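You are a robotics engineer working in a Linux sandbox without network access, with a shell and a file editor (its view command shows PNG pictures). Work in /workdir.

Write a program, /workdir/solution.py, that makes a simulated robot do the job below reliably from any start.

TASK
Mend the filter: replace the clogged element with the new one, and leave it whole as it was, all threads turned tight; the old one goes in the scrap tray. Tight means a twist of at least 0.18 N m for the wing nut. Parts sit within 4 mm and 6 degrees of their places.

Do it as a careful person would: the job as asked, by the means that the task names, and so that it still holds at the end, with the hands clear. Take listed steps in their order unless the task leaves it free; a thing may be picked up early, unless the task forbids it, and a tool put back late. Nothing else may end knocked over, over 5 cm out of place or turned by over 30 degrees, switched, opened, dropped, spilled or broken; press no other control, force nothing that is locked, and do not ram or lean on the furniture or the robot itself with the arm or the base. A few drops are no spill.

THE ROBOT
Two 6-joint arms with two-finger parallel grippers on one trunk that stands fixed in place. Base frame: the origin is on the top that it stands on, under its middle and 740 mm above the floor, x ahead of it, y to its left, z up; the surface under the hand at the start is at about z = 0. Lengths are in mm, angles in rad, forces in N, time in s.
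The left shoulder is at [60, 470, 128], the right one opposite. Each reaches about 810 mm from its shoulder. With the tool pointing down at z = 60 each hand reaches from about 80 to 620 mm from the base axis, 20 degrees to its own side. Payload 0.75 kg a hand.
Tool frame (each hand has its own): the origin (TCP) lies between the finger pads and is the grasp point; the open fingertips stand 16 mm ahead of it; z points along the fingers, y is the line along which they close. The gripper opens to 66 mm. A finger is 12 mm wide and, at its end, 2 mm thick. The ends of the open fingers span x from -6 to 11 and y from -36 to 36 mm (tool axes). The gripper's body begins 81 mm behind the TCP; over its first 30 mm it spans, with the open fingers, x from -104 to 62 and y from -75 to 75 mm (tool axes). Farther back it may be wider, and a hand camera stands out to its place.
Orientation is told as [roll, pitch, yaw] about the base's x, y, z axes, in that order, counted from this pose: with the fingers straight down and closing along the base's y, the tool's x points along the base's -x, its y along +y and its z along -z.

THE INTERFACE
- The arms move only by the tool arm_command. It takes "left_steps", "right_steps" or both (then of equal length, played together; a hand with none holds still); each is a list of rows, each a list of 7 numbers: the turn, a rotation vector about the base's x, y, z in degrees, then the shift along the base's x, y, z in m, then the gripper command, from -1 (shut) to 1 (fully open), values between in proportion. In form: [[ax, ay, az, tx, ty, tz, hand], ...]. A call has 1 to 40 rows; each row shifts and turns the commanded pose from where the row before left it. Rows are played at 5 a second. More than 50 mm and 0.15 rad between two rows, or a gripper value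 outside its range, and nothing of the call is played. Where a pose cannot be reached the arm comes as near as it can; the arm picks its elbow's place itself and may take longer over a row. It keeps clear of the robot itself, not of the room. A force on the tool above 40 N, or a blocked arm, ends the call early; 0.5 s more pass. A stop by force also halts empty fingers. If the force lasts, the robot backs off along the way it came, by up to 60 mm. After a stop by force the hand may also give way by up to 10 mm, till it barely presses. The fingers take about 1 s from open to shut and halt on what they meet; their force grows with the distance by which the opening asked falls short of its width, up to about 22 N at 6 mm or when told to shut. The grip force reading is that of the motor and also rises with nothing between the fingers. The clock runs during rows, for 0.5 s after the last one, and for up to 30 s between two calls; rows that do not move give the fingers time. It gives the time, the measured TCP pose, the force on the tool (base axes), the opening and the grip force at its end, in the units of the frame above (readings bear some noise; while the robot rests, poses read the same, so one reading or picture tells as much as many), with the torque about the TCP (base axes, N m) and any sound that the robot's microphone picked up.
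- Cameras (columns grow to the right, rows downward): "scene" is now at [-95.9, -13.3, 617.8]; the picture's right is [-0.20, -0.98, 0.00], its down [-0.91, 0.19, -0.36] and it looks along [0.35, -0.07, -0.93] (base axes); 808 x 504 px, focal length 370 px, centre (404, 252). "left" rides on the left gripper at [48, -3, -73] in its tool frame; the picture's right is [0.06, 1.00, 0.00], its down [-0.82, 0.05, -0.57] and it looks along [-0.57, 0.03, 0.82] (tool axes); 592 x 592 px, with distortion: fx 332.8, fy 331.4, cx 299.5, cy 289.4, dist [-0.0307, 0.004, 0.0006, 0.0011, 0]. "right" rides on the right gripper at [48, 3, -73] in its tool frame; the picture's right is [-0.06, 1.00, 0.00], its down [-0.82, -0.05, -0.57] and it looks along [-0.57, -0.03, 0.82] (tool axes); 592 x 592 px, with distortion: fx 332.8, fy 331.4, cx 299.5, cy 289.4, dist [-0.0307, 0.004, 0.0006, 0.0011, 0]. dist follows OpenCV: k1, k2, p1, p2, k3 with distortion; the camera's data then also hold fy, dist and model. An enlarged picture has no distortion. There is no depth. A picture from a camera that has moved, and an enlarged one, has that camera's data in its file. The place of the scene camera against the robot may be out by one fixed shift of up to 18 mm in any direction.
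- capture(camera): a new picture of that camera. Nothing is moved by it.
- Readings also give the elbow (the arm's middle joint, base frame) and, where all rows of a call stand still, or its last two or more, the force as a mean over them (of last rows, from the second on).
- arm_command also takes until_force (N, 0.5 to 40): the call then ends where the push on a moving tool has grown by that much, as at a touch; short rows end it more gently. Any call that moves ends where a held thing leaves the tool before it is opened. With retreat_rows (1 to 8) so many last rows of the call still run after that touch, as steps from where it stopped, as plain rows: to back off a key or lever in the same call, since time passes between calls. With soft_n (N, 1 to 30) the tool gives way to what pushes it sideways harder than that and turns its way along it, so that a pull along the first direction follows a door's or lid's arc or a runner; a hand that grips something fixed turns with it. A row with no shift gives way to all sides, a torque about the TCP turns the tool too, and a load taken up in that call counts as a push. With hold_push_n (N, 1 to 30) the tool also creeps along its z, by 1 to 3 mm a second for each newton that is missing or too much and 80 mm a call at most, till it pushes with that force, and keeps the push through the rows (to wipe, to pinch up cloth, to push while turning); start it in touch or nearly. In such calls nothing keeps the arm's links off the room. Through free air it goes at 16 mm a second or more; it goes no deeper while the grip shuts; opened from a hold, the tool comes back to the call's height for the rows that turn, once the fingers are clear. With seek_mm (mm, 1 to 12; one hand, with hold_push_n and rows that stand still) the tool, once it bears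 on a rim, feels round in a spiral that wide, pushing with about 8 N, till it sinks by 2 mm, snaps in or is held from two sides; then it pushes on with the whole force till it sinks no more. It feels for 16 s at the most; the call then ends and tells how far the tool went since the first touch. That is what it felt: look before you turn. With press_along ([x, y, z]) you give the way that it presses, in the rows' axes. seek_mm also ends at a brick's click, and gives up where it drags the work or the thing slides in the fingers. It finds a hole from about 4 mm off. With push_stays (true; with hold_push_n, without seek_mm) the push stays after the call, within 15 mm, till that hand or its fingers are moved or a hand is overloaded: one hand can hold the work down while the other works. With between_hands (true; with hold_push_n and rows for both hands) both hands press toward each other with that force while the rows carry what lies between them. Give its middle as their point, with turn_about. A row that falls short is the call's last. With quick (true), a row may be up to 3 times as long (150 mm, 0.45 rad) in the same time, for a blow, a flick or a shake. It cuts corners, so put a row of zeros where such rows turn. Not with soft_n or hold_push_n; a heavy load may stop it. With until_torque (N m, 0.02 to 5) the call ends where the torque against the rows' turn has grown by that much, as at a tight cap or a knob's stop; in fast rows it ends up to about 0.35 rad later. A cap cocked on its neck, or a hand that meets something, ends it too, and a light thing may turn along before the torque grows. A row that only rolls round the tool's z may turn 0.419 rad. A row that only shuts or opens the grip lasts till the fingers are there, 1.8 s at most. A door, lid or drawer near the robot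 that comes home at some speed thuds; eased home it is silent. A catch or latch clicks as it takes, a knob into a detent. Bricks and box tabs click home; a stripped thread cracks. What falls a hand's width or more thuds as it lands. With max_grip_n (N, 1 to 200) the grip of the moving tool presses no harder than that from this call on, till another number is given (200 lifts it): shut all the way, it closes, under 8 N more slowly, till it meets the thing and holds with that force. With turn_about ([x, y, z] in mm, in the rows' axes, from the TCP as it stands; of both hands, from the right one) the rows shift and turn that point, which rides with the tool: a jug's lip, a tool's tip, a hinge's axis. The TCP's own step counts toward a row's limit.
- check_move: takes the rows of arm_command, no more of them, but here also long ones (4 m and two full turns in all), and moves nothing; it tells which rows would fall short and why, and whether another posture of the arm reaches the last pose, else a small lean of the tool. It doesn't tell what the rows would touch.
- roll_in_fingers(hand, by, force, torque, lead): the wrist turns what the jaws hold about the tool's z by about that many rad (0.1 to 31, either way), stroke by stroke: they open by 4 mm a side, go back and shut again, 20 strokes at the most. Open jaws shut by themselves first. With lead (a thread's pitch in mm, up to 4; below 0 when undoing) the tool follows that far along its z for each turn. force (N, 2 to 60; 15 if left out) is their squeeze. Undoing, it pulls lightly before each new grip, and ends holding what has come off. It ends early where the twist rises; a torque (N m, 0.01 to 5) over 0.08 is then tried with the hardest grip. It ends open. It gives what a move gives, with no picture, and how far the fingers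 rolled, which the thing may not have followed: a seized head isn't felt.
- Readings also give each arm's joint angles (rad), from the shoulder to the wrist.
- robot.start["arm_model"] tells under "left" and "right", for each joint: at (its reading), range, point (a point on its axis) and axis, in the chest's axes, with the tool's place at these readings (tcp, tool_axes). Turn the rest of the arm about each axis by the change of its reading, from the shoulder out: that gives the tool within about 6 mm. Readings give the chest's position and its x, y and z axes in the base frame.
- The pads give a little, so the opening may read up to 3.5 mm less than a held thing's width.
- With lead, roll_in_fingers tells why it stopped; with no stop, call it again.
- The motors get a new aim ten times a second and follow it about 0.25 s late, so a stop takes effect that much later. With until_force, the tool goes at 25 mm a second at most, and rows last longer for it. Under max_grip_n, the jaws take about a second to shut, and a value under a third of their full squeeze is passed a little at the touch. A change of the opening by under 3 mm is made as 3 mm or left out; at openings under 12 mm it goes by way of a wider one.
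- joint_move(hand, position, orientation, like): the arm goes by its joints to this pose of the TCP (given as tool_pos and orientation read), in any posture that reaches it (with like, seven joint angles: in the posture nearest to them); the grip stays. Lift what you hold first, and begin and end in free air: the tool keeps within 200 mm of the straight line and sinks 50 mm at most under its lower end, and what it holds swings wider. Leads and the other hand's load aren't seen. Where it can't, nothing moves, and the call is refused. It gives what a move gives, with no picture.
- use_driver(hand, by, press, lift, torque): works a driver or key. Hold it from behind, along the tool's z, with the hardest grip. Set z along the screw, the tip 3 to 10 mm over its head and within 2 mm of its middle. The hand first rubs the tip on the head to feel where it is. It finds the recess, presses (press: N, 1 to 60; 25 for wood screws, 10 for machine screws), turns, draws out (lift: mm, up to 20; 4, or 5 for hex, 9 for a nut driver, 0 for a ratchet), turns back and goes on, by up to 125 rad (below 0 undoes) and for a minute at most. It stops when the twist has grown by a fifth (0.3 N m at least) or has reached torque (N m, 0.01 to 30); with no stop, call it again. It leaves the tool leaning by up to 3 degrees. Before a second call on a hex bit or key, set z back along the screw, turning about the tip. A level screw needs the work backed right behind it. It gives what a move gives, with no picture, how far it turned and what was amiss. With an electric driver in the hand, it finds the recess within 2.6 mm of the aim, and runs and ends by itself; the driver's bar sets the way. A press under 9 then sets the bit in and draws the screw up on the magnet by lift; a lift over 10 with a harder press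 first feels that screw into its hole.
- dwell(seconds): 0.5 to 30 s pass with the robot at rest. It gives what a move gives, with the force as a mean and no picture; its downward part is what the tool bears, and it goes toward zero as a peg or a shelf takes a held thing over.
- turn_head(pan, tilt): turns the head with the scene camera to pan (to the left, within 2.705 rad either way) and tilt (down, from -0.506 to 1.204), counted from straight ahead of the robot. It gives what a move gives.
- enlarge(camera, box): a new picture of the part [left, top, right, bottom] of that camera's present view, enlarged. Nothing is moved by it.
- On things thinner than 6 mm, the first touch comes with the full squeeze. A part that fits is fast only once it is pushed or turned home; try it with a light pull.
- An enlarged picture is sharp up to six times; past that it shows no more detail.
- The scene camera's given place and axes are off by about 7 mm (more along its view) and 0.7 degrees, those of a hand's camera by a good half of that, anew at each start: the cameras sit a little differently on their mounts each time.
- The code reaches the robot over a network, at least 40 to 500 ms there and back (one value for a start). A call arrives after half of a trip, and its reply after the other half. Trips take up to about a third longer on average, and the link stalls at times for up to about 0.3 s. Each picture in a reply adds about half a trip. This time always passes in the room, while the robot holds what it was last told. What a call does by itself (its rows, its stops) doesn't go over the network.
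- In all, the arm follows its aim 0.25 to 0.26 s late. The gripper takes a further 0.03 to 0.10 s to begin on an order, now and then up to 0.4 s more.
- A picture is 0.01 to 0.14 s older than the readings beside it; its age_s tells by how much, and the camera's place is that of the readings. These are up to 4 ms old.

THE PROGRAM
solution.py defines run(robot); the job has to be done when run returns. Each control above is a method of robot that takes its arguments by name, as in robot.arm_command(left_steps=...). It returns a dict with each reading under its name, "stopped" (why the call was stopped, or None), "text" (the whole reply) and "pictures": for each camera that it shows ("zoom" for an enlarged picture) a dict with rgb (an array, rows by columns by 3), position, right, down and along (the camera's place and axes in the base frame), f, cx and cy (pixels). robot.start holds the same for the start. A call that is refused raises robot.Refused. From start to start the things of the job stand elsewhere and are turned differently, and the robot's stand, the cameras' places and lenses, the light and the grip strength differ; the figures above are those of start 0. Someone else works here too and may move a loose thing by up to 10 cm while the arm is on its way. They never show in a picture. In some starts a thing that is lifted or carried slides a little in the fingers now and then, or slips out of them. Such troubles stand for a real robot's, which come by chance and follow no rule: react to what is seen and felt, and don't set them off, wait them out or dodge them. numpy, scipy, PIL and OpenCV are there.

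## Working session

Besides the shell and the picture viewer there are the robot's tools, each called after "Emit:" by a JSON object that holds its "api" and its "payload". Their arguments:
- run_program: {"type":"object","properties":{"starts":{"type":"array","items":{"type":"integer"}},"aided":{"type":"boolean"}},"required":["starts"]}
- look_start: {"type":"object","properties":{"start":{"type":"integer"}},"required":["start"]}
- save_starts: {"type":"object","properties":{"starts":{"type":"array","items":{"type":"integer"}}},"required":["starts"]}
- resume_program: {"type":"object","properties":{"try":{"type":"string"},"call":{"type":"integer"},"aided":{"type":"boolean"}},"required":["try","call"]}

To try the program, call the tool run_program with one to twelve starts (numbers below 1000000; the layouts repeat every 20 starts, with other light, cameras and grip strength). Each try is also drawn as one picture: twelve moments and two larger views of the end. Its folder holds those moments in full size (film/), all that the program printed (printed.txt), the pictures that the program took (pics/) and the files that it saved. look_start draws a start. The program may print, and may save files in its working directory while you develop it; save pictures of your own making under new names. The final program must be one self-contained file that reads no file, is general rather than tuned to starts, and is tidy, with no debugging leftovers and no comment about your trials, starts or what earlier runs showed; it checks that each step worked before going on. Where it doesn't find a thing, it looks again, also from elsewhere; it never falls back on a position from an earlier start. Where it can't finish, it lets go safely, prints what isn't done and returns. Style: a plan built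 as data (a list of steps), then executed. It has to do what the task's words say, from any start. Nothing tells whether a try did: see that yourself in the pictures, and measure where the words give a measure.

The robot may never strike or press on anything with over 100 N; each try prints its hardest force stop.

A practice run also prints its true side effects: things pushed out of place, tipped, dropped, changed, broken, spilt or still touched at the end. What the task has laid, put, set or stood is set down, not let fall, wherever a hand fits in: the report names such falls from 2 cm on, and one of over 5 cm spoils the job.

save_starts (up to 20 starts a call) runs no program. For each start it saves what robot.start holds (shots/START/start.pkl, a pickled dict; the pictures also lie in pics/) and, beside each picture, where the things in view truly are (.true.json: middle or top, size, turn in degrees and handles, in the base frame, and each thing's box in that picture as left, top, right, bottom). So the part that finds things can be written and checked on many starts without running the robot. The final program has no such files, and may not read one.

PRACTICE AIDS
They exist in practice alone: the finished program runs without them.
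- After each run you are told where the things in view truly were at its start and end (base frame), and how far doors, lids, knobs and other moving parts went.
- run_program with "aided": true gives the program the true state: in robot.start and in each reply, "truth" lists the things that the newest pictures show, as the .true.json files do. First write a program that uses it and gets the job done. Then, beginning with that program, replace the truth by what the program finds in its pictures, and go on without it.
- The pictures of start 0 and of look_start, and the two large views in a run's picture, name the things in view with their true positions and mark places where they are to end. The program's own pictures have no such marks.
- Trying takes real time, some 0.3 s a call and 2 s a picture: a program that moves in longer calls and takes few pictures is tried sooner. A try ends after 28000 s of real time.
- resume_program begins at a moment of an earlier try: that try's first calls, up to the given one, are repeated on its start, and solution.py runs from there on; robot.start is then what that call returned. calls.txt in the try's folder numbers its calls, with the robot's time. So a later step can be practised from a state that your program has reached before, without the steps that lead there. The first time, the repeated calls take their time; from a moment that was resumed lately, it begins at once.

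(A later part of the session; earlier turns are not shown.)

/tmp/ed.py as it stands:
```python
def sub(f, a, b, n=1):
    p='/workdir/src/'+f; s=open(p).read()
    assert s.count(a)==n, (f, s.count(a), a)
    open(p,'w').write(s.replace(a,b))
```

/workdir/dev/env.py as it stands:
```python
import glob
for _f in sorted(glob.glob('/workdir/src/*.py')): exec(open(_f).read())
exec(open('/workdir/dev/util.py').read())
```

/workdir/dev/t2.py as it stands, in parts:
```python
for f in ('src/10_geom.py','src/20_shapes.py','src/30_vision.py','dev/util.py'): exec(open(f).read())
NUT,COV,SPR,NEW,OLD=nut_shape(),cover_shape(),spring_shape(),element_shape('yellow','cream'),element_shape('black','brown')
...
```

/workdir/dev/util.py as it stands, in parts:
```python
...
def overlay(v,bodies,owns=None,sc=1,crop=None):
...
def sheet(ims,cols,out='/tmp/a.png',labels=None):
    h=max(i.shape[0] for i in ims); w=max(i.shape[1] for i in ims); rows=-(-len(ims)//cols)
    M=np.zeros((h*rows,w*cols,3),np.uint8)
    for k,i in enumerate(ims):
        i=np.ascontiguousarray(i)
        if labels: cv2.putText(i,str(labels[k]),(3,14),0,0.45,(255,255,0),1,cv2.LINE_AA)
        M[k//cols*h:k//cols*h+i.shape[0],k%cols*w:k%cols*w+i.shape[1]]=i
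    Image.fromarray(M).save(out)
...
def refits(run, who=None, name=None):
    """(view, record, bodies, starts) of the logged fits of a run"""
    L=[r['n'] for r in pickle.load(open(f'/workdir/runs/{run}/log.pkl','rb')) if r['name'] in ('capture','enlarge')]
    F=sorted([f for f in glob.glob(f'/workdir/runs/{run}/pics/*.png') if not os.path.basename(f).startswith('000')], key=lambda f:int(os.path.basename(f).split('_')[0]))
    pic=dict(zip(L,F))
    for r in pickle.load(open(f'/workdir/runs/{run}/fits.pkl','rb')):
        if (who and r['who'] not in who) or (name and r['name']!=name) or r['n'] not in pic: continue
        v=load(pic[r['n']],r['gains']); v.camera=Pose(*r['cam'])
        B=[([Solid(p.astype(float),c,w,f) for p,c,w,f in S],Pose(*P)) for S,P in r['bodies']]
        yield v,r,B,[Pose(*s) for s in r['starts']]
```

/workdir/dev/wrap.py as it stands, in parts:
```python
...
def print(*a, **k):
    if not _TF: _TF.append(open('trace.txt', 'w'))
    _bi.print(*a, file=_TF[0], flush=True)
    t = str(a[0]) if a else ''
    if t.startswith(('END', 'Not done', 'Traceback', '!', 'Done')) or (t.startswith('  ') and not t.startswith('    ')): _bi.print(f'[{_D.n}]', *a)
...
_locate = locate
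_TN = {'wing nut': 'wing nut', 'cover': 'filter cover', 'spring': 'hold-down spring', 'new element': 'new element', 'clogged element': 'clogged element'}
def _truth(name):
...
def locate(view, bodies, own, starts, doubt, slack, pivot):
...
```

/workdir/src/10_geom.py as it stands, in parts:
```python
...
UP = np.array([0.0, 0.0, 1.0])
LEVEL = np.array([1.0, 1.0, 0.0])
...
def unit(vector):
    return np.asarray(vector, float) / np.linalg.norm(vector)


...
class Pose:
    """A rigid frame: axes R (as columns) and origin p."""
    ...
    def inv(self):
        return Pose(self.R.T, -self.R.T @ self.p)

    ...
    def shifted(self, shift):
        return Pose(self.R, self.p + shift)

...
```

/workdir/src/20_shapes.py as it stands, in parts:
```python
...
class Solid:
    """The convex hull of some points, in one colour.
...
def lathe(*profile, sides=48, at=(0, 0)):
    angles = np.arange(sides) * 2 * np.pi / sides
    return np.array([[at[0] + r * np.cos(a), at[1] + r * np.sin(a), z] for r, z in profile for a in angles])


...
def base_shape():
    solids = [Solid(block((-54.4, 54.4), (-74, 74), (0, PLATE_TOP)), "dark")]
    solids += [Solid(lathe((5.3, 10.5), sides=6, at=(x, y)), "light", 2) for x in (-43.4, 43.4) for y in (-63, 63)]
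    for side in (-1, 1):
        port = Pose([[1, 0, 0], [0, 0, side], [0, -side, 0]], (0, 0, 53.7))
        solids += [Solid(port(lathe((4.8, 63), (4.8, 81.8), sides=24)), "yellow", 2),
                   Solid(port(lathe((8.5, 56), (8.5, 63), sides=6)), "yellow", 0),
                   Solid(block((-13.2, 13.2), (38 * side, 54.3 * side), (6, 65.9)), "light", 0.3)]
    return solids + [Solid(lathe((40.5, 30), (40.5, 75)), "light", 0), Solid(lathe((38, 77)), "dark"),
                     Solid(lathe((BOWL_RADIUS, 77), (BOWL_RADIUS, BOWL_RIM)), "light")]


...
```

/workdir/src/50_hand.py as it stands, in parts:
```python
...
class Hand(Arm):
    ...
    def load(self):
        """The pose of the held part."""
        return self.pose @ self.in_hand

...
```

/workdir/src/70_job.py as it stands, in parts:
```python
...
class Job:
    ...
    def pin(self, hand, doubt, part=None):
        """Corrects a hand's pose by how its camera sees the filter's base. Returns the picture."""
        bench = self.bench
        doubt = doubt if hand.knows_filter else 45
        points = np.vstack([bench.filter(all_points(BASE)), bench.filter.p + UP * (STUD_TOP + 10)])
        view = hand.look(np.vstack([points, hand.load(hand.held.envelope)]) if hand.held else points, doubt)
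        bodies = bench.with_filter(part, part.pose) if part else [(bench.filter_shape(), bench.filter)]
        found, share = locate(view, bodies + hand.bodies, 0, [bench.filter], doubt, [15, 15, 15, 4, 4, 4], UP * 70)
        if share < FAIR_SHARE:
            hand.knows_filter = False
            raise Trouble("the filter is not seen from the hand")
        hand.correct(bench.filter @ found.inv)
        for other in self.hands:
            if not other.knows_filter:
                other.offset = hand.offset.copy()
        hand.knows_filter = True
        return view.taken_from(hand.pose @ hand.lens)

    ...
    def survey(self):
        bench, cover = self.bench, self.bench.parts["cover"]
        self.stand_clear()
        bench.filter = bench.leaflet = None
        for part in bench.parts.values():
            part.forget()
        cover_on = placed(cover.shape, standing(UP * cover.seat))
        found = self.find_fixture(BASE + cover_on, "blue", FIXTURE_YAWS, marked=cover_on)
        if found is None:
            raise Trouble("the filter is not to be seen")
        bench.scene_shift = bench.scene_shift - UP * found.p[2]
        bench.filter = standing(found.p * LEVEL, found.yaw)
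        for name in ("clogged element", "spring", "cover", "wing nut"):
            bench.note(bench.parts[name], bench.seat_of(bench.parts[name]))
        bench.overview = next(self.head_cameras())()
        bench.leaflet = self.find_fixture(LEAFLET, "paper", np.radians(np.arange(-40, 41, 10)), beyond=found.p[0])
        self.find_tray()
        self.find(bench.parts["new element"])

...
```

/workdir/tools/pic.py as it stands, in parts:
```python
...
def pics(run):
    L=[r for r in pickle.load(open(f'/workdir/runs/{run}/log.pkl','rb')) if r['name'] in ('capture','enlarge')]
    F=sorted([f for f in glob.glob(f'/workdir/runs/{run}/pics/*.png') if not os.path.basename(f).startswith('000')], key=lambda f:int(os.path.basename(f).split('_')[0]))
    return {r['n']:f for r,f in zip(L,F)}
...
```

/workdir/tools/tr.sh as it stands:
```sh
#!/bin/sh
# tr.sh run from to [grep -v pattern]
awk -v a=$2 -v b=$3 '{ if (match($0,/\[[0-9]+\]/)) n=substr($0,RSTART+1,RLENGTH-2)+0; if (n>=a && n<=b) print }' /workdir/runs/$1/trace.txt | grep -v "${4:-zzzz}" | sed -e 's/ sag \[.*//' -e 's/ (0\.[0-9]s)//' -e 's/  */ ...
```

```bash
cd /workdir && sed -n 80,100p dev/util.py; cat > /tmp/s3.py <<'E'
exec(open('/workdir/dev/env.py').read())
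ims=[]
for run,ns in (('026_start72',(337,341)),('026_start67',(329,333)),('024_start47',(341,343))):
    for v,r,B,S in refits(run,['pin']):
        if r['n'] in ns:
            for P in (S[0],Pose(*r['pose'])):
                B[0]=(B[0][0],P)
                if r['n']==ns[1]: ims.append(overlay(v,B,[0,1],sc=2,crop=(110,0,460,230)))
sheet(ims,2,'/tmp/a.png')
E
python3 /tmp/s3.py
```

```text
        if (who and r['who'] not in who) or (name and r['name']!=name) or r['n'] not in pic: continue
        v=load(pic[r['n']],r['gains']); v.camera=Pose(*r['cam'])
        B=[([Solid(p.astype(float),c,w,f) for p,c,w,f in S],Pose(*P)) for S,P in r['bodies']]
        yield v,r,B,[Pose(*s) for s in r['starts']]
```

View /tmp/a.png

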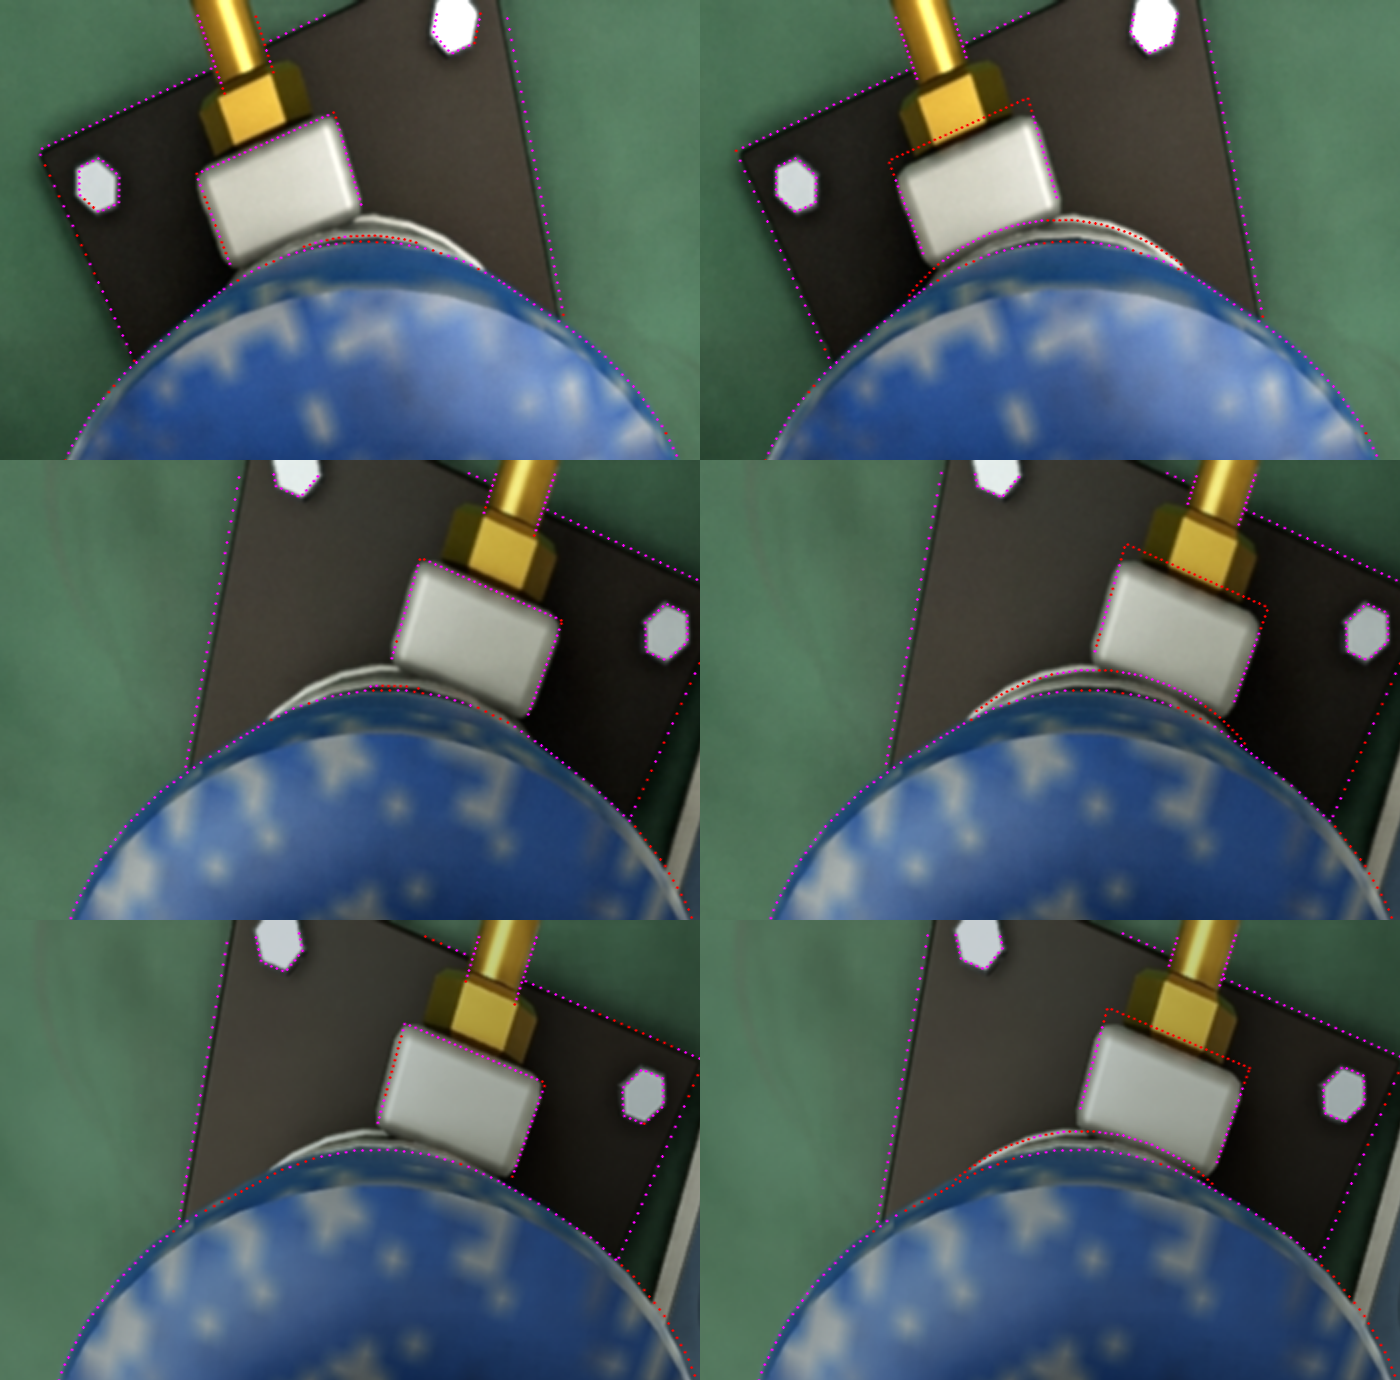

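```bash
cd /workdir && cat > /tmp/s4.py <<'E'
exec(open('/workdir/dev/env.py').read())
import sys
runs=sorted(os.path.basename(d) for d in glob.glob('/workdir/runs/02[46]_start*'))[int(sys.argv[1])::2]
res=[]
for run in runs:
    cnt=0
    for v,r,B,S in refits(run,['pin']):
        held=B[1] if len(B)==3 and B[1][0][0].colour!='black' and not any(s.colour=='stud' for s in B[1][0]) and len(B[2][0])==2 and B[2][0][0].colour=='black' else None
        kind='free' if held is None else held[0][0].colour+('_low' if held[1].p[2]<135 else '')
        cnt+=1
        if kind=='free' and cnt%6 or r['doubt']>40: continue
        P0=Pose(*r['pose']); out=[]
        for seal,blockw in ((0,0.3),(0,1),(0.3,1)):
            sol=[replace(s,weight=seal) if s.colour=='dark' and len(s.points)==48 else replace(s,weight=blockw) if s.weight==0.3 and s.colour=='light' else s for s in B[0][0]]
            P,sh=locate(v,[(sol,B[0][1])]+B[1:],0,S,r['doubt'],r['slack'],r['pivot'])
            out.append((P.R,P.p,sh))
        res.append((run,r['n'],kind,(S[0].R,S[0].p),[(P0.R,P0.p,r['share'])]+out))
pickle.dump(res,open(f'/tmp/s4_{sys.argv[1]}.pkl','wb'))
E
export OMP_NUM_THREADS=1; (python3 /tmp/s4.py 0 & python3 /tmp/s4.py 1; wait); cat > /tmp/s5.py <<'E'
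exec(open('/workdir/dev/env.py').read())
res=sum((pickle.load(open(f'/tmp/s4_{i}.pkl','rb')) for i in (0,1)),[])
for kind in sorted({r[2] for r in res}):
    R=[r for r in res if r[2]==kind]; print(kind,len(R))
    for k in range(4):
        d=np.array([(Pose(*r[3]).inv@Pose(*r[4][k][:2]))(UP*158)-UP*158 for r in R])
        e=np.array([(Pose(*r[4][0][:2]).inv@Pose(*r[4][k][:2]))(UP*158)-UP*158 for r in R])
        print('  ',k,'move',np.percentile(np.hypot(d[:,0],d[:,1]),[50,75,90,97,100]),'vs0',np.percentile(np.hypot(e[:,0],e[:,1]),[50,90,100]),'share',np.mean([r[4][k][2] for r in R]).round(2))
for r in res:
    if r[2]=='paint_low' and Pose(*r[4][0][:2]).tilt>1: print(r[0],r[1],[round(Pose(*x[:2]).tilt,1) for x in r[4]])
E
python3 /tmp/s5.py
```

```text
brass 62
   0 move [0.4  0.76 1.04 1.78 2.13] vs0 [0. 0. 0.] share 0.9
   1 move [0.4  0.76 1.04 1.78 2.13] vs0 [0.   0.   0.01] share 0.9
   2 move [0.38 0.74 1.01 1.55 1.91] vs0 [0.19 0.27 0.71] share 0.89
   3 move [0.38 0.74 1.01 1.55 1.91] vs0 [0.19 0.27 0.71] share 0.89
free 189
   0 move [0.27 0.45 0.73 1.44 3.93] vs0 [0. 0. 0.] share 0.87
   1 move [0.28 0.43 0.73 1.44 4.89] vs0 [0.   0.06 3.53] share 0.87
   2 move [0.34 0.54 0.89 1.44 5.03] vs0 [0.14 0.47 3.54] share 0.84
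   3 move [0.34 0.53 0.89 1.44 4.99] vs0 [0.14 0.47 3.52] share 0.84
paint 97
   0 move [0.39 0.68 1.17 1.55 1.72] vs0 [0. 0. 0.] share 0.95
   1 move [0.62 0.91 1.22 1.43 1.8 ] vs0 [0.44 0.86 1.11] share 0.96
   2 move [0.68 0.97 1.18 1.56 2.04] vs0 [0.56 0.96 1.24] share 0.95
   3 move [0.58 0.92 1.12 1.59 2.04] vs0 [0.45 0.74 1.08] share 0.95
paint_low 67
   0 move [0.54 1.1  4.75 5.64 6.85] vs0 [0. 0. 0.] share 0.93
   1 move [0.95 1.38 3.44 4.81 6.85] vs0 [0.56 2.6  6.78] share 0.95
   2 move [1.   1.34 3.45 4.79 6.87] vs0 [0.68 2.61 6.76] share 0.94
   3 move [0.83 1.24 3.26 4.79 6.87] vs0 [0.56 2.53 6.76] share 0.94
steel 62
   0 move [0.37 0.55 1.   1.38 2.  ] vs0 [0. 0. 0.] share 0.94
   1 move [0.36 0.57 0.95 1.43 1.99] vs0 [0.08 0.18 0.38] share 0.95
   2 move [0.38 0.54 0.91 1.35 2.04] vs0 [0.07 0.18 0.29] share 0.93
   3 move [0.38 0.53 0.93 1.34 2.02] vs0 [0.06 0.1  0.16] share 0.93
yellow 74
   0 move [0.33 0.63 0.94 1.78 2.29] vs0 [0. 0. 0.] share 0.92
   1 move [0.45 0.8  1.44 1.68 2.18] vs0 [0.11 1.23 1.63] share 0.97
   2 move [0.46 0.77 1.5  1.65 2.17] vs0 [0.18 1.29 1.64] share 0.96
   3 move [0.37 0.67 0.95 1.66 2.23] vs0 [0.13 0.51 0.99] share 0.94
yellow_low 2
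   0 move [0.87 0.96 1.01 1.04 1.05] vs0 [0. 0. 0.] share 0.88
   1 move [2.22 2.83 3.19 3.37 3.44] vs0 [1.44 2.55 2.83] share 0.82
   2 move [2.34 2.89 3.21 3.36 3.43] vs0 [1.51 2.55 2.81] share 0.8
   3 move [2.28 2.85 3.19 3.34 3.41] vs0 [1.45 2.52 2.79] share 0.77
024_start32 316 [np.float64(2.0), np.float64(0.3), np.float64(0.3), np.float64(0.3)]
024_start32 321 [np.float64(1.6), np.float64(1.6), np.float64(1.6), np.float64(1.6)]
024_start47 343 [np.float64(1.8), np.float64(0.1), np.float64(0.1), np.float64(0.1)]
024_start47 352 [np.float64(2.3), np.float64(2.3), np.float64(2.3), np.float64(2.3)]
026_start56 385 [np.float64(1.9), np.float64(0.2), np.float64(0.2), np.float64(0.2)]
026_start56 390 [np.float64(1.9), np.float64(1.9), np.float64(1.8), np.float64(1.8)]
026_start67 333 [np.float64(2.0), np.float64(0.1), np.float64(0.2), np.float64(0.1)]
026_start67 336 [np.float64(1.9), np.float64(1.9), np.float64(1.9), np.float64(1.9)]
026_start72 337 [np.float64(1.1), np.float64(1.1), np.float64(1.1), np.float64(1.1)]
026_start72 341 [np.float64(2.0), np.float64(0.1), np.float64(0.0), np.float64(0.0)]
026_start72 356 [np.float64(2.5), np.float64(2.5), np.float64(2.5), np.float64(2.5)]
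```

```bash
cd /workdir && cat > /tmp/s4.py <<'E'
exec(open('/workdir/dev/env.py').read())
import sys
TN={'brass':'wing nut','paint':'filter cover','steel':'hold-down spring','yellow':'new element'}
H={'brass':12,'paint':34,'steel':8,'yellow':33}
runs=sorted(os.path.basename(d) for d in glob.glob('/workdir/runs/02[46]_start*'))[int(sys.argv[1])::2]
res=[]
for run in runs:
    log={r['n']:r for r in pickle.load(open(f'/workdir/runs/{run}/log.pkl','rb'))}
    c0=[t for r in log.values() for t in r.get('truth') or [] if t['name']=='filter cover' and 'centre' in t][0]['centre']
    fits=pickle.load(open(f'/workdir/runs/{run}/fits.pkl','rb'))
    for v,r,B,S in refits(run,['pin']):
        held=B[1] if len(B)==3 and B[1][0][0].colour!='black' and len(B[2][0])==2 and B[2][0][0].colour=='black' else None
        if held is None: continue
        c=held[0][0].colour
        t=[t for t in log[r['n']].get('truth') or [] if t['name']==TN[c] and 'centre' in t]
        if not t: continue
        kind=c+('_low' if held[1].p[2]<135 else '')
        true=np.array(t[0]['centre'][:2])-c0[:2]
        cam=v.camera; way=unit((held[1].p-cam.p)*LEVEL)[:2]; side=np.array([-way[1],way[0]])
        out=[]
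        for seal,blockw in ((1,0.3),(0,0.3),(0.3,0.3),(0.3,0.6),(0.3,1)):
            sol=[replace(s,weight=seal) if s.colour=='dark' and len(s.points)==48 else replace(s,weight=blockw) if s.weight==0.3 and s.colour=='light' else s for s in B[0][0]]
            P,sh=locate(v,[(sol,B[0][1])]+B[1:],0,S,r['doubt'],r['slack'],r['pivot'])
            est=((S[0]@P.inv@held[1])(UP*H[c])-S[0].p)[:2]
            out.append(((est-true)@way,(est-true)@side,sh))
        res.append((run,r['n'],kind,out))
pickle.dump(res,open(f'/tmp/s4_{sys.argv[1]}.pkl','wb'))
E
export OMP_NUM_THREADS=1; (python3 /tmp/s4.py 0 & python3 /tmp/s4.py 1; wait); cat > /tmp/s5.py <<'E'
exec(open('/workdir/dev/env.py').read())
res=sum((pickle.load(open(f'/tmp/s4_{i}.pkl','rb')) for i in (0,1)),[])
for kind in sorted({r[2] for r in res}):
    R=np.array([r[3] for r in res if r[2]==kind]); print(kind,len(R))
    for k in range(5):
        print('  ',k,'median',np.median(R[:,k],0),'sd',R[:,k,:2].std(0),'err pct',np.percentile(np.hypot(R[:,k,0],R[:,k,1]),[50,90,100]))
E
python3 /tmp/s5.py
```

```text
brass 62
   0 median [-0.42  0.11  0.91] sd [0.71 0.52] err pct [0.84 1.49 2.15]
   1 median [-0.42  0.11  0.91] sd [0.71 0.52] err pct [0.84 1.49 2.15]
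   2 median [-0.42  0.11  0.91] sd [0.71 0.52] err pct [0.84 1.49 2.15]
   3 median [-0.33  0.1   0.9 ] sd [0.69 0.52] err pct [0.82 1.47 2.04]
   4 median [-0.24  0.16  0.9 ] sd [0.66 0.55] err pct [0.76 1.47 1.92]
paint 97
   0 median [-0.51 -0.01  0.95] sd [0.48 0.51] err pct [0.77 1.22 2.23]
   1 median [-0.03 -0.    0.96] sd [0.52 0.65] err pct [0.75 1.22 1.5 ]
   2 median [-0.39  0.02  0.96] sd [0.46 0.57] err pct [0.75 1.13 2.  ]
   3 median [-0.16 -0.07  0.95] sd [0.45 0.66] err pct [0.72 1.13 1.62]
   4 median [-0.06 -0.04  0.95] sd [0.43 0.72] err pct [0.78 1.21 1.75]
paint_low 67
   0 median [0.14 0.04 0.95] sd [1.89 0.83] err pct [0.63 4.85 7.83]
   1 median [0.51 0.1  0.95] sd [0.81 0.61] err pct [0.77 1.34 5.28]
   2 median [0.25 0.06 0.95] sd [0.81 0.57] err pct [0.64 1.26 5.28]
   3 median [0.34 0.12 0.94] sd [0.8  0.65] err pct [0.76 1.3  5.36]
   4 median [0.43 0.14 0.94] sd [0.78 0.72] err pct [0.87 1.36 5.26]
steel 62
   0 median [ 0.22 -0.02  0.94] sd [0.33 0.42] err pct [0.5  0.88 1.14]
   1 median [ 0.19 -0.02  0.95] sd [0.34 0.4 ] err pct [0.47 0.86 1.18]
   2 median [ 0.21 -0.02  0.95] sd [0.33 0.41] err pct [0.5  0.87 1.13]
   3 median [ 0.24 -0.01  0.94] sd [0.34 0.42] err pct [0.51 0.9  1.15]
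   4 median [ 0.26 -0.02  0.93] sd [0.34 0.44] err pct [0.52 0.93 1.17]
yellow 77
   0 median [-0.11  0.1   0.92] sd [0.49 0.3 ] err pct [0.45 0.84 1.34]
   1 median [-0.22  0.04  0.97] sd [0.49 0.3 ] err pct [0.43 0.84 2.98]
   2 median [-0.13  0.05  0.95] sd [0.4  0.29] err pct [0.41 0.73 2.09]
   3 median [-0.11  0.07  0.95] sd [0.4  0.29] err pct [0.39 0.71 2.13]
   4 median [-0.06  0.11  0.95] sd [0.4 0.3] err pct [0.4  0.69 2.13]
yellow_low 2
   0 median [1.02 0.22 0.88] sd [0.46 0.14] err pct [1.08 1.41 1.49]
   1 median [-0.06  0.25  0.82] sd [1.52 0.18] err pct [1.55 1.62 1.63]
   2 median [-0.02  0.24  0.79] sd [1.5  0.17] err pct [1.53 1.56 1.57]
   3 median [-0.    0.23  0.78] sd [1.5  0.15] err pct [1.53 1.55 1.56]
   4 median [0.02 0.23 0.77] sd [1.51 0.13] err pct [1.53 1.54 1.54]
```

```bash
cd /workdir && cat > /tmp/s6.py <<'E'
exec(open('/workdir/dev/env.py').read())
import time
for run in sorted(os.path.basename(d) for d in glob.glob('/workdir/runs/02[346]_start*')):
    for v,r,B,S in refits(run,['pin']):
        if r['doubt']<40: continue
        t0=time.time()
        starts=[S[0].shifted(s) for s in np.vstack([np.zeros(3),lathe((24,0),sides=6)])]
        P,sh=locate(v,B,0,starts,30,r['slack'],r['pivot'])
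        P0=Pose(*r['pose'])
        print(run,r['n'],f"{r['share']:.2f} -> {sh:.2f}",P(UP*70)-S[0](UP*70),'diff',np.linalg.norm(P(UP*158)-P0(UP*158)).round(1),f'{time.time()-t0:.1f}s')
E
python3 /tmp/s6.py
```

```text
023_start32 16 0.91 -> 0.91 [-9.28 -8.24  1.17] diff 0.0 0.2s
023_start32 138 0.77 -> 0.77 [11.31 14.8  -0.11] diff 0.0 0.2s
023_start33 17 0.90 -> 0.90 [  9.9  -26.35   3.01] diff 0.0 0.2s
023_start34 18 0.90 -> 0.91 [10.15 27.23  5.86] diff 0.0 0.2s
023_start34 202 0.86 -> 0.87 [ -2.07 -11.73   2.  ] diff 0.1 0.2s
023_start35 18 0.84 -> 0.84 [ 13.98 -18.1    3.26] diff 0.0 0.2s
023_start35 183 0.86 -> 0.86 [ 6.58 -1.17  0.42] diff 0.0 0.2s
023_start36 16 0.92 -> 0.92 [15.3  -0.13  2.97] diff 0.0 0.2s
023_start36 189 0.87 -> 0.87 [  8.8  -14.02   9.22] diff 0.1 0.2s
023_start37 16 0.91 -> 0.92 [ 4.38 -3.96  2.42] diff 0.0 0.2s
023_start37 132 0.88 -> 0.88 [-3.34 -2.11  2.93] diff 0.0 0.2s
023_start38 17 0.91 -> 0.91 [-15.9   12.46   6.37] diff 0.0 0.2s
023_start38 205 0.76 -> 0.76 [ 6.52  8.57 -3.51] diff 0.0 0.2s
023_start39 16 0.90 -> 0.90 [ -0.94 -22.89   3.19] diff 0.0 0.2s
023_start39 137 0.73 -> 0.73 [ 5.54 24.99  1.83] diff 0.0 0.2s
023_start40 17 0.90 -> 0.90 [-21.27  19.46   7.14] diff 0.0 0.2s
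023_start40 180 0.81 -> 0.82 [ 2.92  5.12 -6.67] diff 0.0 0.2s
023_start41 16 0.88 -> 0.88 [ 8.85 13.06  1.17] diff 0.0 0.2s
023_start41 136 0.76 -> 0.76 [-8.18  9.39  6.03] diff 0.0 0.2s
023_start42 20 0.85 -> 0.86 [-3.78 -6.38  2.7 ] diff 0.0 0.2s
023_start43 16 0.83 -> 0.84 [39.12 20.46  1.44] diff 0.0 0.2s
023_start43 137 0.75 -> 0.75 [-5.39  4.39  5.72] diff 0.0 0.2s
024_start32 16 0.90 -> 0.91 [-9.12 -8.02  1.4 ] diff 0.0 0.2s
024_start32 142 0.77 -> 0.77 [11.25 14.78  0.1 ] diff 0.0 0.2s
024_start44 16 0.91 -> 0.91 [-15.66 -19.55   6.95] diff 0.1 0.2s
024_start44 154 0.96 -> 0.96 [25.97 -7.9  -1.53] diff 0.0 0.2s
024_start45 16 0.87 -> 0.88 [ 11.17 -17.17   4.52] diff 0.1 0.2s
024_start45 234 0.89 -> 0.89 [ 9.35 -3.29  1.83] diff 0.1 0.1s
024_start46 16 0.91 -> 0.91 [ 17.75 -15.57   0.96] diff 0.0 0.2s
024_start46 213 0.94 -> 0.94 [-2.3   6.69  4.37] diff 0.0 0.1s
024_start47 17 0.93 -> 0.93 [ 6.44 -1.86  3.68] diff 0.0 0.2s
024_start47 156 0.65 -> 0.65 [11.39  9.61  2.55] diff 0.0 0.2s
024_start48 16 0.93 -> 0.93 [5.66 7.09 1.68] diff 0.0 0.2s
024_start49 16 0.90 -> 0.90 [-6.58  8.55  2.55] diff 0.1 0.2s
024_start49 196 0.86 -> 0.86 [0.54 9.83 3.87] diff 0.0 0.2s
024_start50 17 0.92 -> 0.92 [ 16.7  -12.76   3.58] diff 0.0 0.2s
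024_start50 195 0.86 -> 0.86 [ 5.28 -2.25  4.4 ] diff 0.0 0.2s
024_start51 16 0.90 -> 0.90 [ 0.93 23.72  3.78] diff 0.0 0.2s
024_start51 168 0.89 -> 0.89 [1.21 7.99 1.68] diff 0.0 0.2s
024_start52 17 0.92 -> 0.92 [19.63 17.42  2.33] diff 0.0 0.2s
024_start52 148 0.64 -> 0.64 [  4.39 -18.94   1.5 ] diff 0.0 0.2s
024_start53 16 0.24 -> 0.91 [ 15.67 -31.95   2.63] diff 48.7 0.2s
024_start53 18 0.89 -> 0.90 [ 12.4  -31.92   2.25] diff 0.2 0.2s
024_start54 17 0.94 -> 0.94 [-1.69  9.53  5.2 ] diff 0.0 0.2s
024_start54 189 0.87 -> 0.87 [ -0.71 -12.46   1.96] diff 0.0 0.2s
026_start56 16 0.14 -> 0.91 [ 14.42 -22.49   2.84] diff 14.9 0.2s
026_start56 18 0.90 -> 0.90 [ 14.5  -22.08   2.95] diff 0.0 0.2s
026_start56 231 0.84 -> 0.84 [  8.53 -14.23   8.7 ] diff 0.1 0.2s
026_start63 16 0.13 -> 0.84 [ 3.64 25.24 -1.89] diff 19.1 0.2s
026_start63 19 0.89 -> 0.89 [-12.31  25.66   4.84] diff 0.0 0.2s
026_start63 149 0.66 -> 0.66 [21.51  6.61 -2.16] diff 0.0 0.2s
026_start65 17 0.88 -> 0.90 [-11.11  -6.56   5.5 ] diff 0.1 0.2s
026_start65 163 0.88 -> 0.88 [11.24 -5.04 -5.17] diff 0.0 0.2s
026_start66 16 0.93 -> 0.93 [1.96 0.85 0.06] diff 0.0 0.2s
026_start66 225 0.91 -> 0.91 [-2.06  5.57  4.11] diff 0.0 0.1s
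026_start67 16 0.92 -> 0.92 [ 3.84 -6.67  3.74] diff 0.0 0.2s
026_start67 156 0.63 -> 0.63 [11.1   9.15  2.8 ] diff 0.0 0.2s
026_start68 17 0.90 -> 0.90 [  0.94 -25.42   4.11] diff 0.0 0.2s
026_start69 16 0.90 -> 0.90 [ 7.16 16.77  4.07] diff 0.0 0.2s
026_start69 179 0.88 -> 0.88 [-4.88 -6.04  0.08] diff 0.0 0.2s
026_start70 20 0.92 -> 0.92 [22.15  1.13  2.78] diff 0.0 0.3s
026_start70 188 0.82 -> 0.82 [ 4.06 -1.69  3.75] diff 0.0 0.2s
026_start71 16 0.91 -> 0.91 [10.66 -0.56  3.28] diff 0.0 0.2s
026_start71 170 0.88 -> 0.88 [1.36 8.17 1.7 ] diff 0.0 0.2s
026_start72 16 0.91 -> 0.91 [20.89 -9.8   2.48] diff 0.0 0.2s
026_start72 149 0.78 -> 0.78 [10.88 14.88  0.64] diff 0.0 0.2s
026_start73 16 0.91 -> 0.92 [ 15.04 -21.54   2.37] diff 0.0 0.2s
026_start74 17 0.89 -> 0.88 [ 1.37 41.26  7.75] diff 0.0 0.2s
026_start74 197 0.87 -> 0.88 [ -0.81 -12.69   2.2 ] diff 0.0 0.2s
```

```bash
cd /workdir && cat > /tmp/e1.py <<'E'
exec(open('/tmp/ed.py').read())
sub('src/20_shapes.py','Solid(lathe((38, 77)), "dark"),','Solid(lathe((38, 77)), "dark", 0.3),',1)
sub('src/70_job.py','''        found, share = locate(view, bodies + hand.bodies, 0, [bench.filter], doubt, [15, 15, 15, 4, 4, 4], UP * 70)
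''','''        starts = [bench.filter] + [bench.filter.shifted(shift) for shift in lathe((24, 0), sides=6) if doubt > 30]
        found, share = locate(view, bodies + hand.bodies, 0, starts, doubt, [15, 15, 15, 4, 4, 4], UP * 70)
''',1)
E
python3 /tmp/e1.py; cat /tmp/ed.py; grep -n "^!\|^  [a-z]" runs/024_start45/trace.txt | cut -c1-200; W=220 sh tools/tr.sh 024_start45 340 470 "see_load\|search_stud\|share 0.[0-3]" | head -120
```

```text
def sub(f, a, b, n=1):
    p='/workdir/src/'+f; s=open(p).read()
    assert s.count(a)==n, (f, s.count(a), a)
    open(p,'w').write(s.replace(a,b))
341:  the wing nut has slipped out of the fingers
493:  the wing nut has slipped out of the fingers
560:! way_out wing nut [261.9 107.4   8. ] None None
561:  the wing nut is out of reach
625:! way_out wing nut [261.8 107.3   8. ] None None
626:  the wing nut is out of reach
693:! way_out wing nut [262.2 107.4   8. ] None None
694:  the wing nut is out of reach
761:! way_out wing nut [262.1 107.4   8. ] None None
762:  the wing nut is out of reach
829:! way_out wing nut [262.1 107.3   8. ] None None
830:  the wing nut is out of reach
897:! way_out wing nut [262.  107.3   8. ] None None
898:  the wing nut is out of reach
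965:! way_out wing nut [261.8 107.3   8. ] None None
966:  the wing nut is out of reach
1136:! way_out wing nut [271.2 118.4   8. ] ('left', array([277.5,  94.7,  24.3]), 28, -75) [-19.4  72.4   0. ]
1344:! twist_home True M 0.5 friction 0.12
 [341] 494s pin share 0.92 moved [-0. 0.4 -0.2] at [231. 18.9 -0.2] tilt [-0.3 0.5] yaw 0 
 [341] 494s sight cover share 0.70 moved [-0.3 -0.2 0.5] at [230.6 19.3 76.5] tilt [-0.3 -0.5] yaw 2 TRUE[341] [250.0, 0.0] z[76.0, 144.0] yaw-81.0 tilt0
put the wing nut on
=== STEP 9 at call 341, t=494.1
 route wing nut [80.8 98.6 0. ] tilt 0 yaw 15 [230.7 19.1 144. ] ('left', 0, -75)
 [342] 499s cross miss [ 0.4 -0.8 1.1] l at [81.2 97.8 79.6] yaw -75 J6 0.13 o 66.0 F [ 0.4 -0.4 2.5] M [0.07, -0.01, 0.09] off [-18. 13.2 -4.7]
 [343] 499s sight wing nut share 0.87 moved [-0.7 0.1 -0.6] at [80. 98.5 -0.6] tilt [0.4 1. ] yaw 15 TRUE[343] [99.0, 80.0] z[0.0, 24.0] yaw103.0 tilt0
 [344] 501s settle miss [ 0.9 -0.6 2.1] l at [81. 98.2 51.6] yaw -75 J6 0.13 o 66.0 F [ 0.5 -1.3 2.7] M [0.12, -0.05, 0.07] off [-18. 13.2 -4.1]
 [345] 501s sight wing nut share 0.84 moved [ 0.5 -1.3 -2. ] at [80.5 97.5 -2. ] tilt [0.6 0.1] yaw 15 TRUE[345] [99.0, 80.0] z[0.0, 24.0] yaw103.0 tilt0
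 [349] 506s ease_to True miss [ 0.4 -1.2 -0. ] l at [81.1 96.3 18.5] yaw -75 J6 0.12 o 66.0 F [ 0.7 -1.6 2.9] M [0.08, -0.02, -0.11] off [-18. 13.2 -2.1]
 [350] 508s settle miss [-0.1 -0.4 1.1] l at [80.6 97.1 19.6] yaw -75 J6 0.12 o 66.0 F [ 0.9 -6.4 -1.8] M [-0.08, -0.08, -0.05] off [-18. 13.2 -2.1]
 [351] 508s sight wing nut share 0.85 moved [-0. -0.2 -0.1] at [80.7 97.2 -0.1] tilt [-0.1 0.3] yaw 15 TRUE[351] [99.0, 80.0] z[0.0, 24.0] yaw103.0 tilt0
 [351] 508s settle miss [-0. -0.2 1.2] l at [80.6 97.1 19.7] yaw -75 J6 0.12 o 66.0 F [ 0.9 -6.4 -1.8] M [-0.08, -0.08, -0.05] off [-18. 13.2 -2. ]
 [352] 510s opening l at [81. 96.9 20.5] yaw -74 J6 0.13 o 16.6 F [ 0.6 -5.8 -0.3] M [0.07, -0.03, -0.07] off [-18. 13.2 -2. ]
 [353] STOP row 6 (left hand): the held thing left the tool; the commanded pose is now the measured one | [] [98.8, 83.2, 54.3] [-0.4, 1.4, -0.3] [-0.08, -0.02, 0.0]
 the wing nut has slipped out of the fingers
 [354] 513s opening l at [80.7 95.4 52.2] yaw -74 J6 0.14 o 12.0 F [ 0.1 -2.5 1.2] M [0.1, 0.03, 0.04] off [-18. 13.2 -2. ]
 [357] 518s opening l at [81.2 95. 95.8] yaw -74 J6 0.15 o 65.5 F [ 0.9 -0.1 -1.6] M [-0.11, 0.05, -0.01] off [-18. 13.2 -2. ]
 [358] 524s cross miss [-1.9 -0.5 1.1] l at [190.1 445. 349.1] yaw -45 J6 -0.56 o 65.5 F [-1.6 -1.1 -5.5] M [0.0, -0.09, 0.09] off [-18. 13.2 -2. ]
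 [363] 524s search_table wing nut share 0.60 moved [11.9 -0.9 -1.3] at [63.7 96.5 7.7] tilt 90 yaw 162 TRUE[363] [68.0, 83.0] z[-5.0, 21.0] yaw70.0 tilt119
 [363] 524s search_table wing nut share 0.62 moved [11.4 -0.4 -2.8] at [62.9 97. 11. ] tilt 119 yaw 161 TRUE[363] [68.0, 83.0] z[-5.0, 21.0] yaw70.0 tilt119
 [371] 531s search_table wing nut share 0.53 moved [11.4 -1.6 -0.4] at [70.3 96.4 8.6] tilt 90 yaw 162 TRUE[371] [68.0, 83.0] z[-5.0, 21.0] yaw70.0 tilt119
 [371] 531s search_table wing nut share 0.59 moved [11. -0.8 -0.9] at [69.5 97.3 12.8] tilt 119 yaw 160 TRUE[371] [68.0, 83.0] z[-5.0, 21.0] yaw70.0 tilt119
 [380] 539s search_table wing nut share 0.62 moved [11.6 -1.1 -0.8] at [56.5 93.1 8.2] tilt 90 yaw 162 TRUE[380] [68.0, 83.0] z[-5.0, 21.0] yaw70.0 tilt119
 [380] 539s search_table wing nut share 0.57 moved [11.3 -1. -3. ] at [55.7 93. 10.7] tilt 119 yaw 159 TRUE[380] [68.0, 83.0] z[-5.0, 21.0] yaw70.0 tilt119
 [388] 547s search_table wing nut share 0.58 moved [-13.5 14.4 -8.1] at [268.8 -43.7 -8.1] tilt [0. 0.] yaw 87 TRUE[388] [68.0, 83.0] z[-5.0, 21.0] yaw70.0 tilt119
 [388] 547s search_table wing nut share 0.41 moved [0.4 9.7 1.8] at [272.3 -46.9 15.6] tilt 119 yaw -12 TRUE[388] [68.0, 83.0] z[-5.0, 21.0] yaw70.0 tilt119
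 [395] 554s search_table wing nut share 0.51 moved [12.4 -2.1 -2.7] at [54.5 81.6 6.3] tilt 90 yaw 161 TRUE[395] [68.0, 83.0] z[-5.0, 21.0] yaw70.0 tilt119
 [395] 554s search_table wing nut share 0.58 moved [11.5 -1.6 -2.8] at [53.4 82.3 11. ] tilt 118 yaw 161 TRUE[395] [68.0, 83.0] z[-5.0, 21.0] yaw70.0 tilt119
 [396] 563s cross miss [ 1.9 1.2 -3.2] l at [210.6 78.3 286.8] yaw -69 J6 -0.02 o 65.5 F [-3.9 8.8 -6. ] M [-0.03, -0.1, 0.05] off [-18. 13.2 -2. ]
 [401] 563s search_table wing nut share 0.47 moved [6.6 7.1 1.8] at [ 60.1 101.4 15.5] tilt 119 yaw 162 TRUE[401] [68.0, 83.0] z[-5.0, 21.0] yaw70.0 tilt119
 [405] 573s cross miss [ 0.7 -0.7 4.5] l at [209.4 76.4 294.5] yaw 6 J6 1.29 o 65.5 F [ 4.7 -7.2 2.7] M [0.11, -0.05, -0.07] off [-18. 13.2 -2. ]
 [414] 584s cross miss [ 0.2 -0.6 -3.6] l at [208.9 76.5 286.4] yaw 80 J6 2.59 o 65.5 F [ 1.6 -0.2 2.2] M [-0.03, 0.05, -0.07] off [-18. 13.2 -2. ]
 [419] 584s search_table wing nut share 0.42 moved [ 4.9 -1.4 9.1] at [ 49.1 105.4 9.1] tilt [-1. 0.6] yaw 160 TRUE[419] [68.0, 83.0] z[-5.0, 21.0] yaw70.0 tilt119
 [419] 584s search_table wing nut share 0.57 moved [ 9.5 -1.5 7.4] at [ 55.6 103.1 21.2] tilt 118 yaw 160 TRUE[419] [68.0, 83.0] z[-5.0, 21.0] yaw70.0 tilt119
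 [420] 584s search_table wing nut share 0.44 moved [ 1.7 -14.4 -2.8] at [227.1 91.9 -2.8] tilt [-0.3 0. ] yaw 2 TRUE[420] [68.0, 83.0] z[-5.0, 21.0] yaw70.0 tilt119
 [422] 598s cross miss [-1.6 1.9 2.5] l at [207.1 79. 292.5] yaw -144 J6 -1.32 o 65.5 F [-2.2 5. -4.7] M [-0.05, -0.07, 0.07] off [-18. 13.2 -2. ]
 [426] 598s search_table wing nut share 0.63 moved [ 9. -1.8 7. ] at [58.7 98.7 20.7] tilt 119 yaw 160 TRUE[426] [68.0, 83.0] z[-5.0, 21.0] yaw70.0 tilt119
 [427] 604s cross miss [ 0.6 -2. -2.9] l at [209.3 75.1 287.1] yaw 142 J6 -2.61 o 65.5 F [-1.2 0.8 1.7] M [0.03, -0.04, 0.11] off [-18. 13.2 -2. ]
 [432] 604s search_table wing nut share 0.59 moved [-1.9 1. -2.9] at [ 40.8 104.5 -2.9] tilt [0.6 0.6] yaw 160 TRUE[432] [68.0, 83.0] z[-5.0, 21.0] yaw70.0 tilt119
 [432] 604s search_table wing nut share 0.73 moved [ 9.6 -1.7 8. ] at [54.5 99.8 21.7] tilt 119 yaw 160 TRUE[432] [68.0, 83.0] z[-5.0, 21.0] yaw70.0 tilt119
 route wing nut [54.4 99.7 13.8] tilt 119 yaw 160 None ('left', -44, 160)
 [433] 611s cross miss [-1.6 -1.9 1.3] l at [ 28.2 106.8 78. ] yaw 160 J6 -1.04 o 65.5 F [-0.2 -1.3 3.2] M [0.11, -0.02, 0.0] off [-18. 13.2 -2. ]
 [434] 611s sight wing nut share 0.65 moved [ 9.5 5.5 -2.5] at [ 64.5 105.5 10.4] tilt 114 yaw 162 TRUE[434] [68.0, 83.0] z[-5.0, 21.0] yaw70.0 tilt119
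 [434] 611s sight wing nut share 0.49 moved [10.3 5.3 -6.5] at [ 66.2 104.9 2.1] tilt 88 yaw 162 TRUE[434] [68.0, 83.0] z[-5.0, 21.0] yaw70.0 tilt119
 [434] 611s sight wing nut share 0.66 moved [ 9.5 5.5 -2.4] at [ 64.5 105.5 10.5] tilt 114 yaw 162 TRUE[434] [68.0, 83.0] z[-5.0, 21.0] yaw70.0 tilt119
 [435] 614s settle miss [-1.3 -0.8 0.5] l at [ 37.3 113.1 48.2] yaw 162 J6 -0.95 o 65.5 F [-1. -1.2 3.2] M [0.13, -0.04, 0.06] off [-18. 13.2 -2. ]
 [436] 614s sight wing nut share 0.63 moved [ 1.7 -0.8 -2.7] at [ 65.5 104.9 10.3] tilt 115 yaw 162 TRUE[436] [68.0, 83.0] z[-5.0, 21.0] yaw70.0 tilt119
 [437] 615s opening l at [ 37.7 113.4 47.3] yaw 162 J6 -0.95 o 59.5 F [-1.2 -0.2 1.9] M [0.02, -0.03, 0.1] off [-18. 13.2 -2. ]
 [441] 620s ease_to True miss [ 0.5 -0.1 0.5] l at [ 40.2 113.3 19.2] yaw 162 J6 -0.87 o 59.5 F [-0.7 -1.6 3.4] M [0.08, -0.02, 0.02] off [-18. 13.2 -2. ]
 [441] 620s settle miss [ 0.5 -0.1 0.5] l at [ 40.2 113.3 19.2] yaw 162 J6 -0.87 o 59.5 F [-0.7 -1.6 3.4] M [0.08, -0.02, 0.02] off [-18. 13.2 -2. ]
 [442] 620s sight wing nut share 0.60 moved [ 1.3 -0.8 -3. ] at [ 66.1 104.5 10.4] tilt 117 yaw 162 TRUE[442] [68.0, 83.0] z[-5.0, 21.0] yaw70.0 tilt119
 [442] 620s settle miss [-0.1 0.5 0.5] l at [ 40.2 113.3 19.2] yaw 162 J6 -0.87 o 59.5 F [-0.7 -1.6 3.4] M [0.08, -0.02, 0.02] off [-18. 13.2 -2. ]
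 [444] 624s opening l at [ 39.9 113.3 15.1] yaw 161 J6 -0.86 o 13.7 F [ 1.6 -1.1 1.8] M [0.03, 0.11, -0.03] off [-18. 13.2 -2. ]
 landing {'onward': True} (array([100., 40., 0.]), 54, -60)
 [447] STOP row 16 (left hand): the held thing left the tool; the commanded pose is now the measured one | ['heard: thud'] [111.0, 97.6, 134.7] [0.3, 1.8, -0.6] [-0.03, 0.01, -0.03]
 the wing nut has slipped out of the fingers
 [448] 632s opening l at [ 92.3 110.1 132.9] yaw -135 J6 0.17 o 12.0 F [-1.1 -1.3 0. ] M [-0.04, -0.02, 0.08] off [-18. 13.2 -2. ]
 [451] 636s opening l at [ 72.3 129.1 166.1] yaw -135 J6 0.11 o 65.5 F [-1.1 -1.5 -1.9] M [-0.07, -0.01, -0.02] off [-18. 13.2 -2. ]
 [452] 642s cross miss [-1.7 1.9 -0.1] l at [190.3 447.4 347.9] yaw -45 J6 -0.56 o 65.5 F [-3.2 -1.1 -4.6] M [0.02, -0.1, 0.09] off [-18. 13.2 -2. ]
 [457] 644s search_table wing nut share 0.46 moved [ 6.9 -5.6 1.5] at [272.8 108.3 10.5] tilt 90 yaw 100 TRUE[457] [292.0, 104.0] z[-5.0, 21.0] yaw-170.0 tilt119
 [457] 644s search_table wing nut share 0.68 moved [ 7.4 -3.9 1.3] at [273.7 111. 15.1] tilt 119 yaw 100 TRUE[457] [292.0, 104.0] z[-5.0, 21.0] yaw-170.0 tilt119
 [466] 651s search_table wing nut share 0.41 moved [ 6.8 -3.6 2.5] at [280.4 108.2 11.5] tilt 90 yaw 100 TRUE[466] [292.0, 104.0] z[-5.0, 21.0] yaw-170.0 tilt119
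 [466] 651s search_table wing nut share 0.64 moved [ 7.7 -1.3 1.9] at [281.6 111.4 15.7] tilt 119 yaw 100 TRUE[466] [292.0, 104.0] z[-5.0, 21.0] yaw-170.0 tilt119Traceback (most recent call last):
  File "/tmp/e1.py", line 2, in <module>
    sub('src/20_shapes.py','Solid(lathe((38, 77)), "dark"),','Solid(lathe((38, 77)), "dark", 0.3),',1)
    ~~~^^^^^^^^^^^^^^^^^^^^^^^^^^^^^^^^^^^^^^^^^^^^^^^^^^^^^^^^^^^^^^^^^^^^^^^^^^^^^^^^^^^^^^^^^^^^^^^
  File "<string>", line 2, in sub
FileNotFoundError: [Errno 2] No such file or directory: '/workdir/src/src/20_shapes.py'
```

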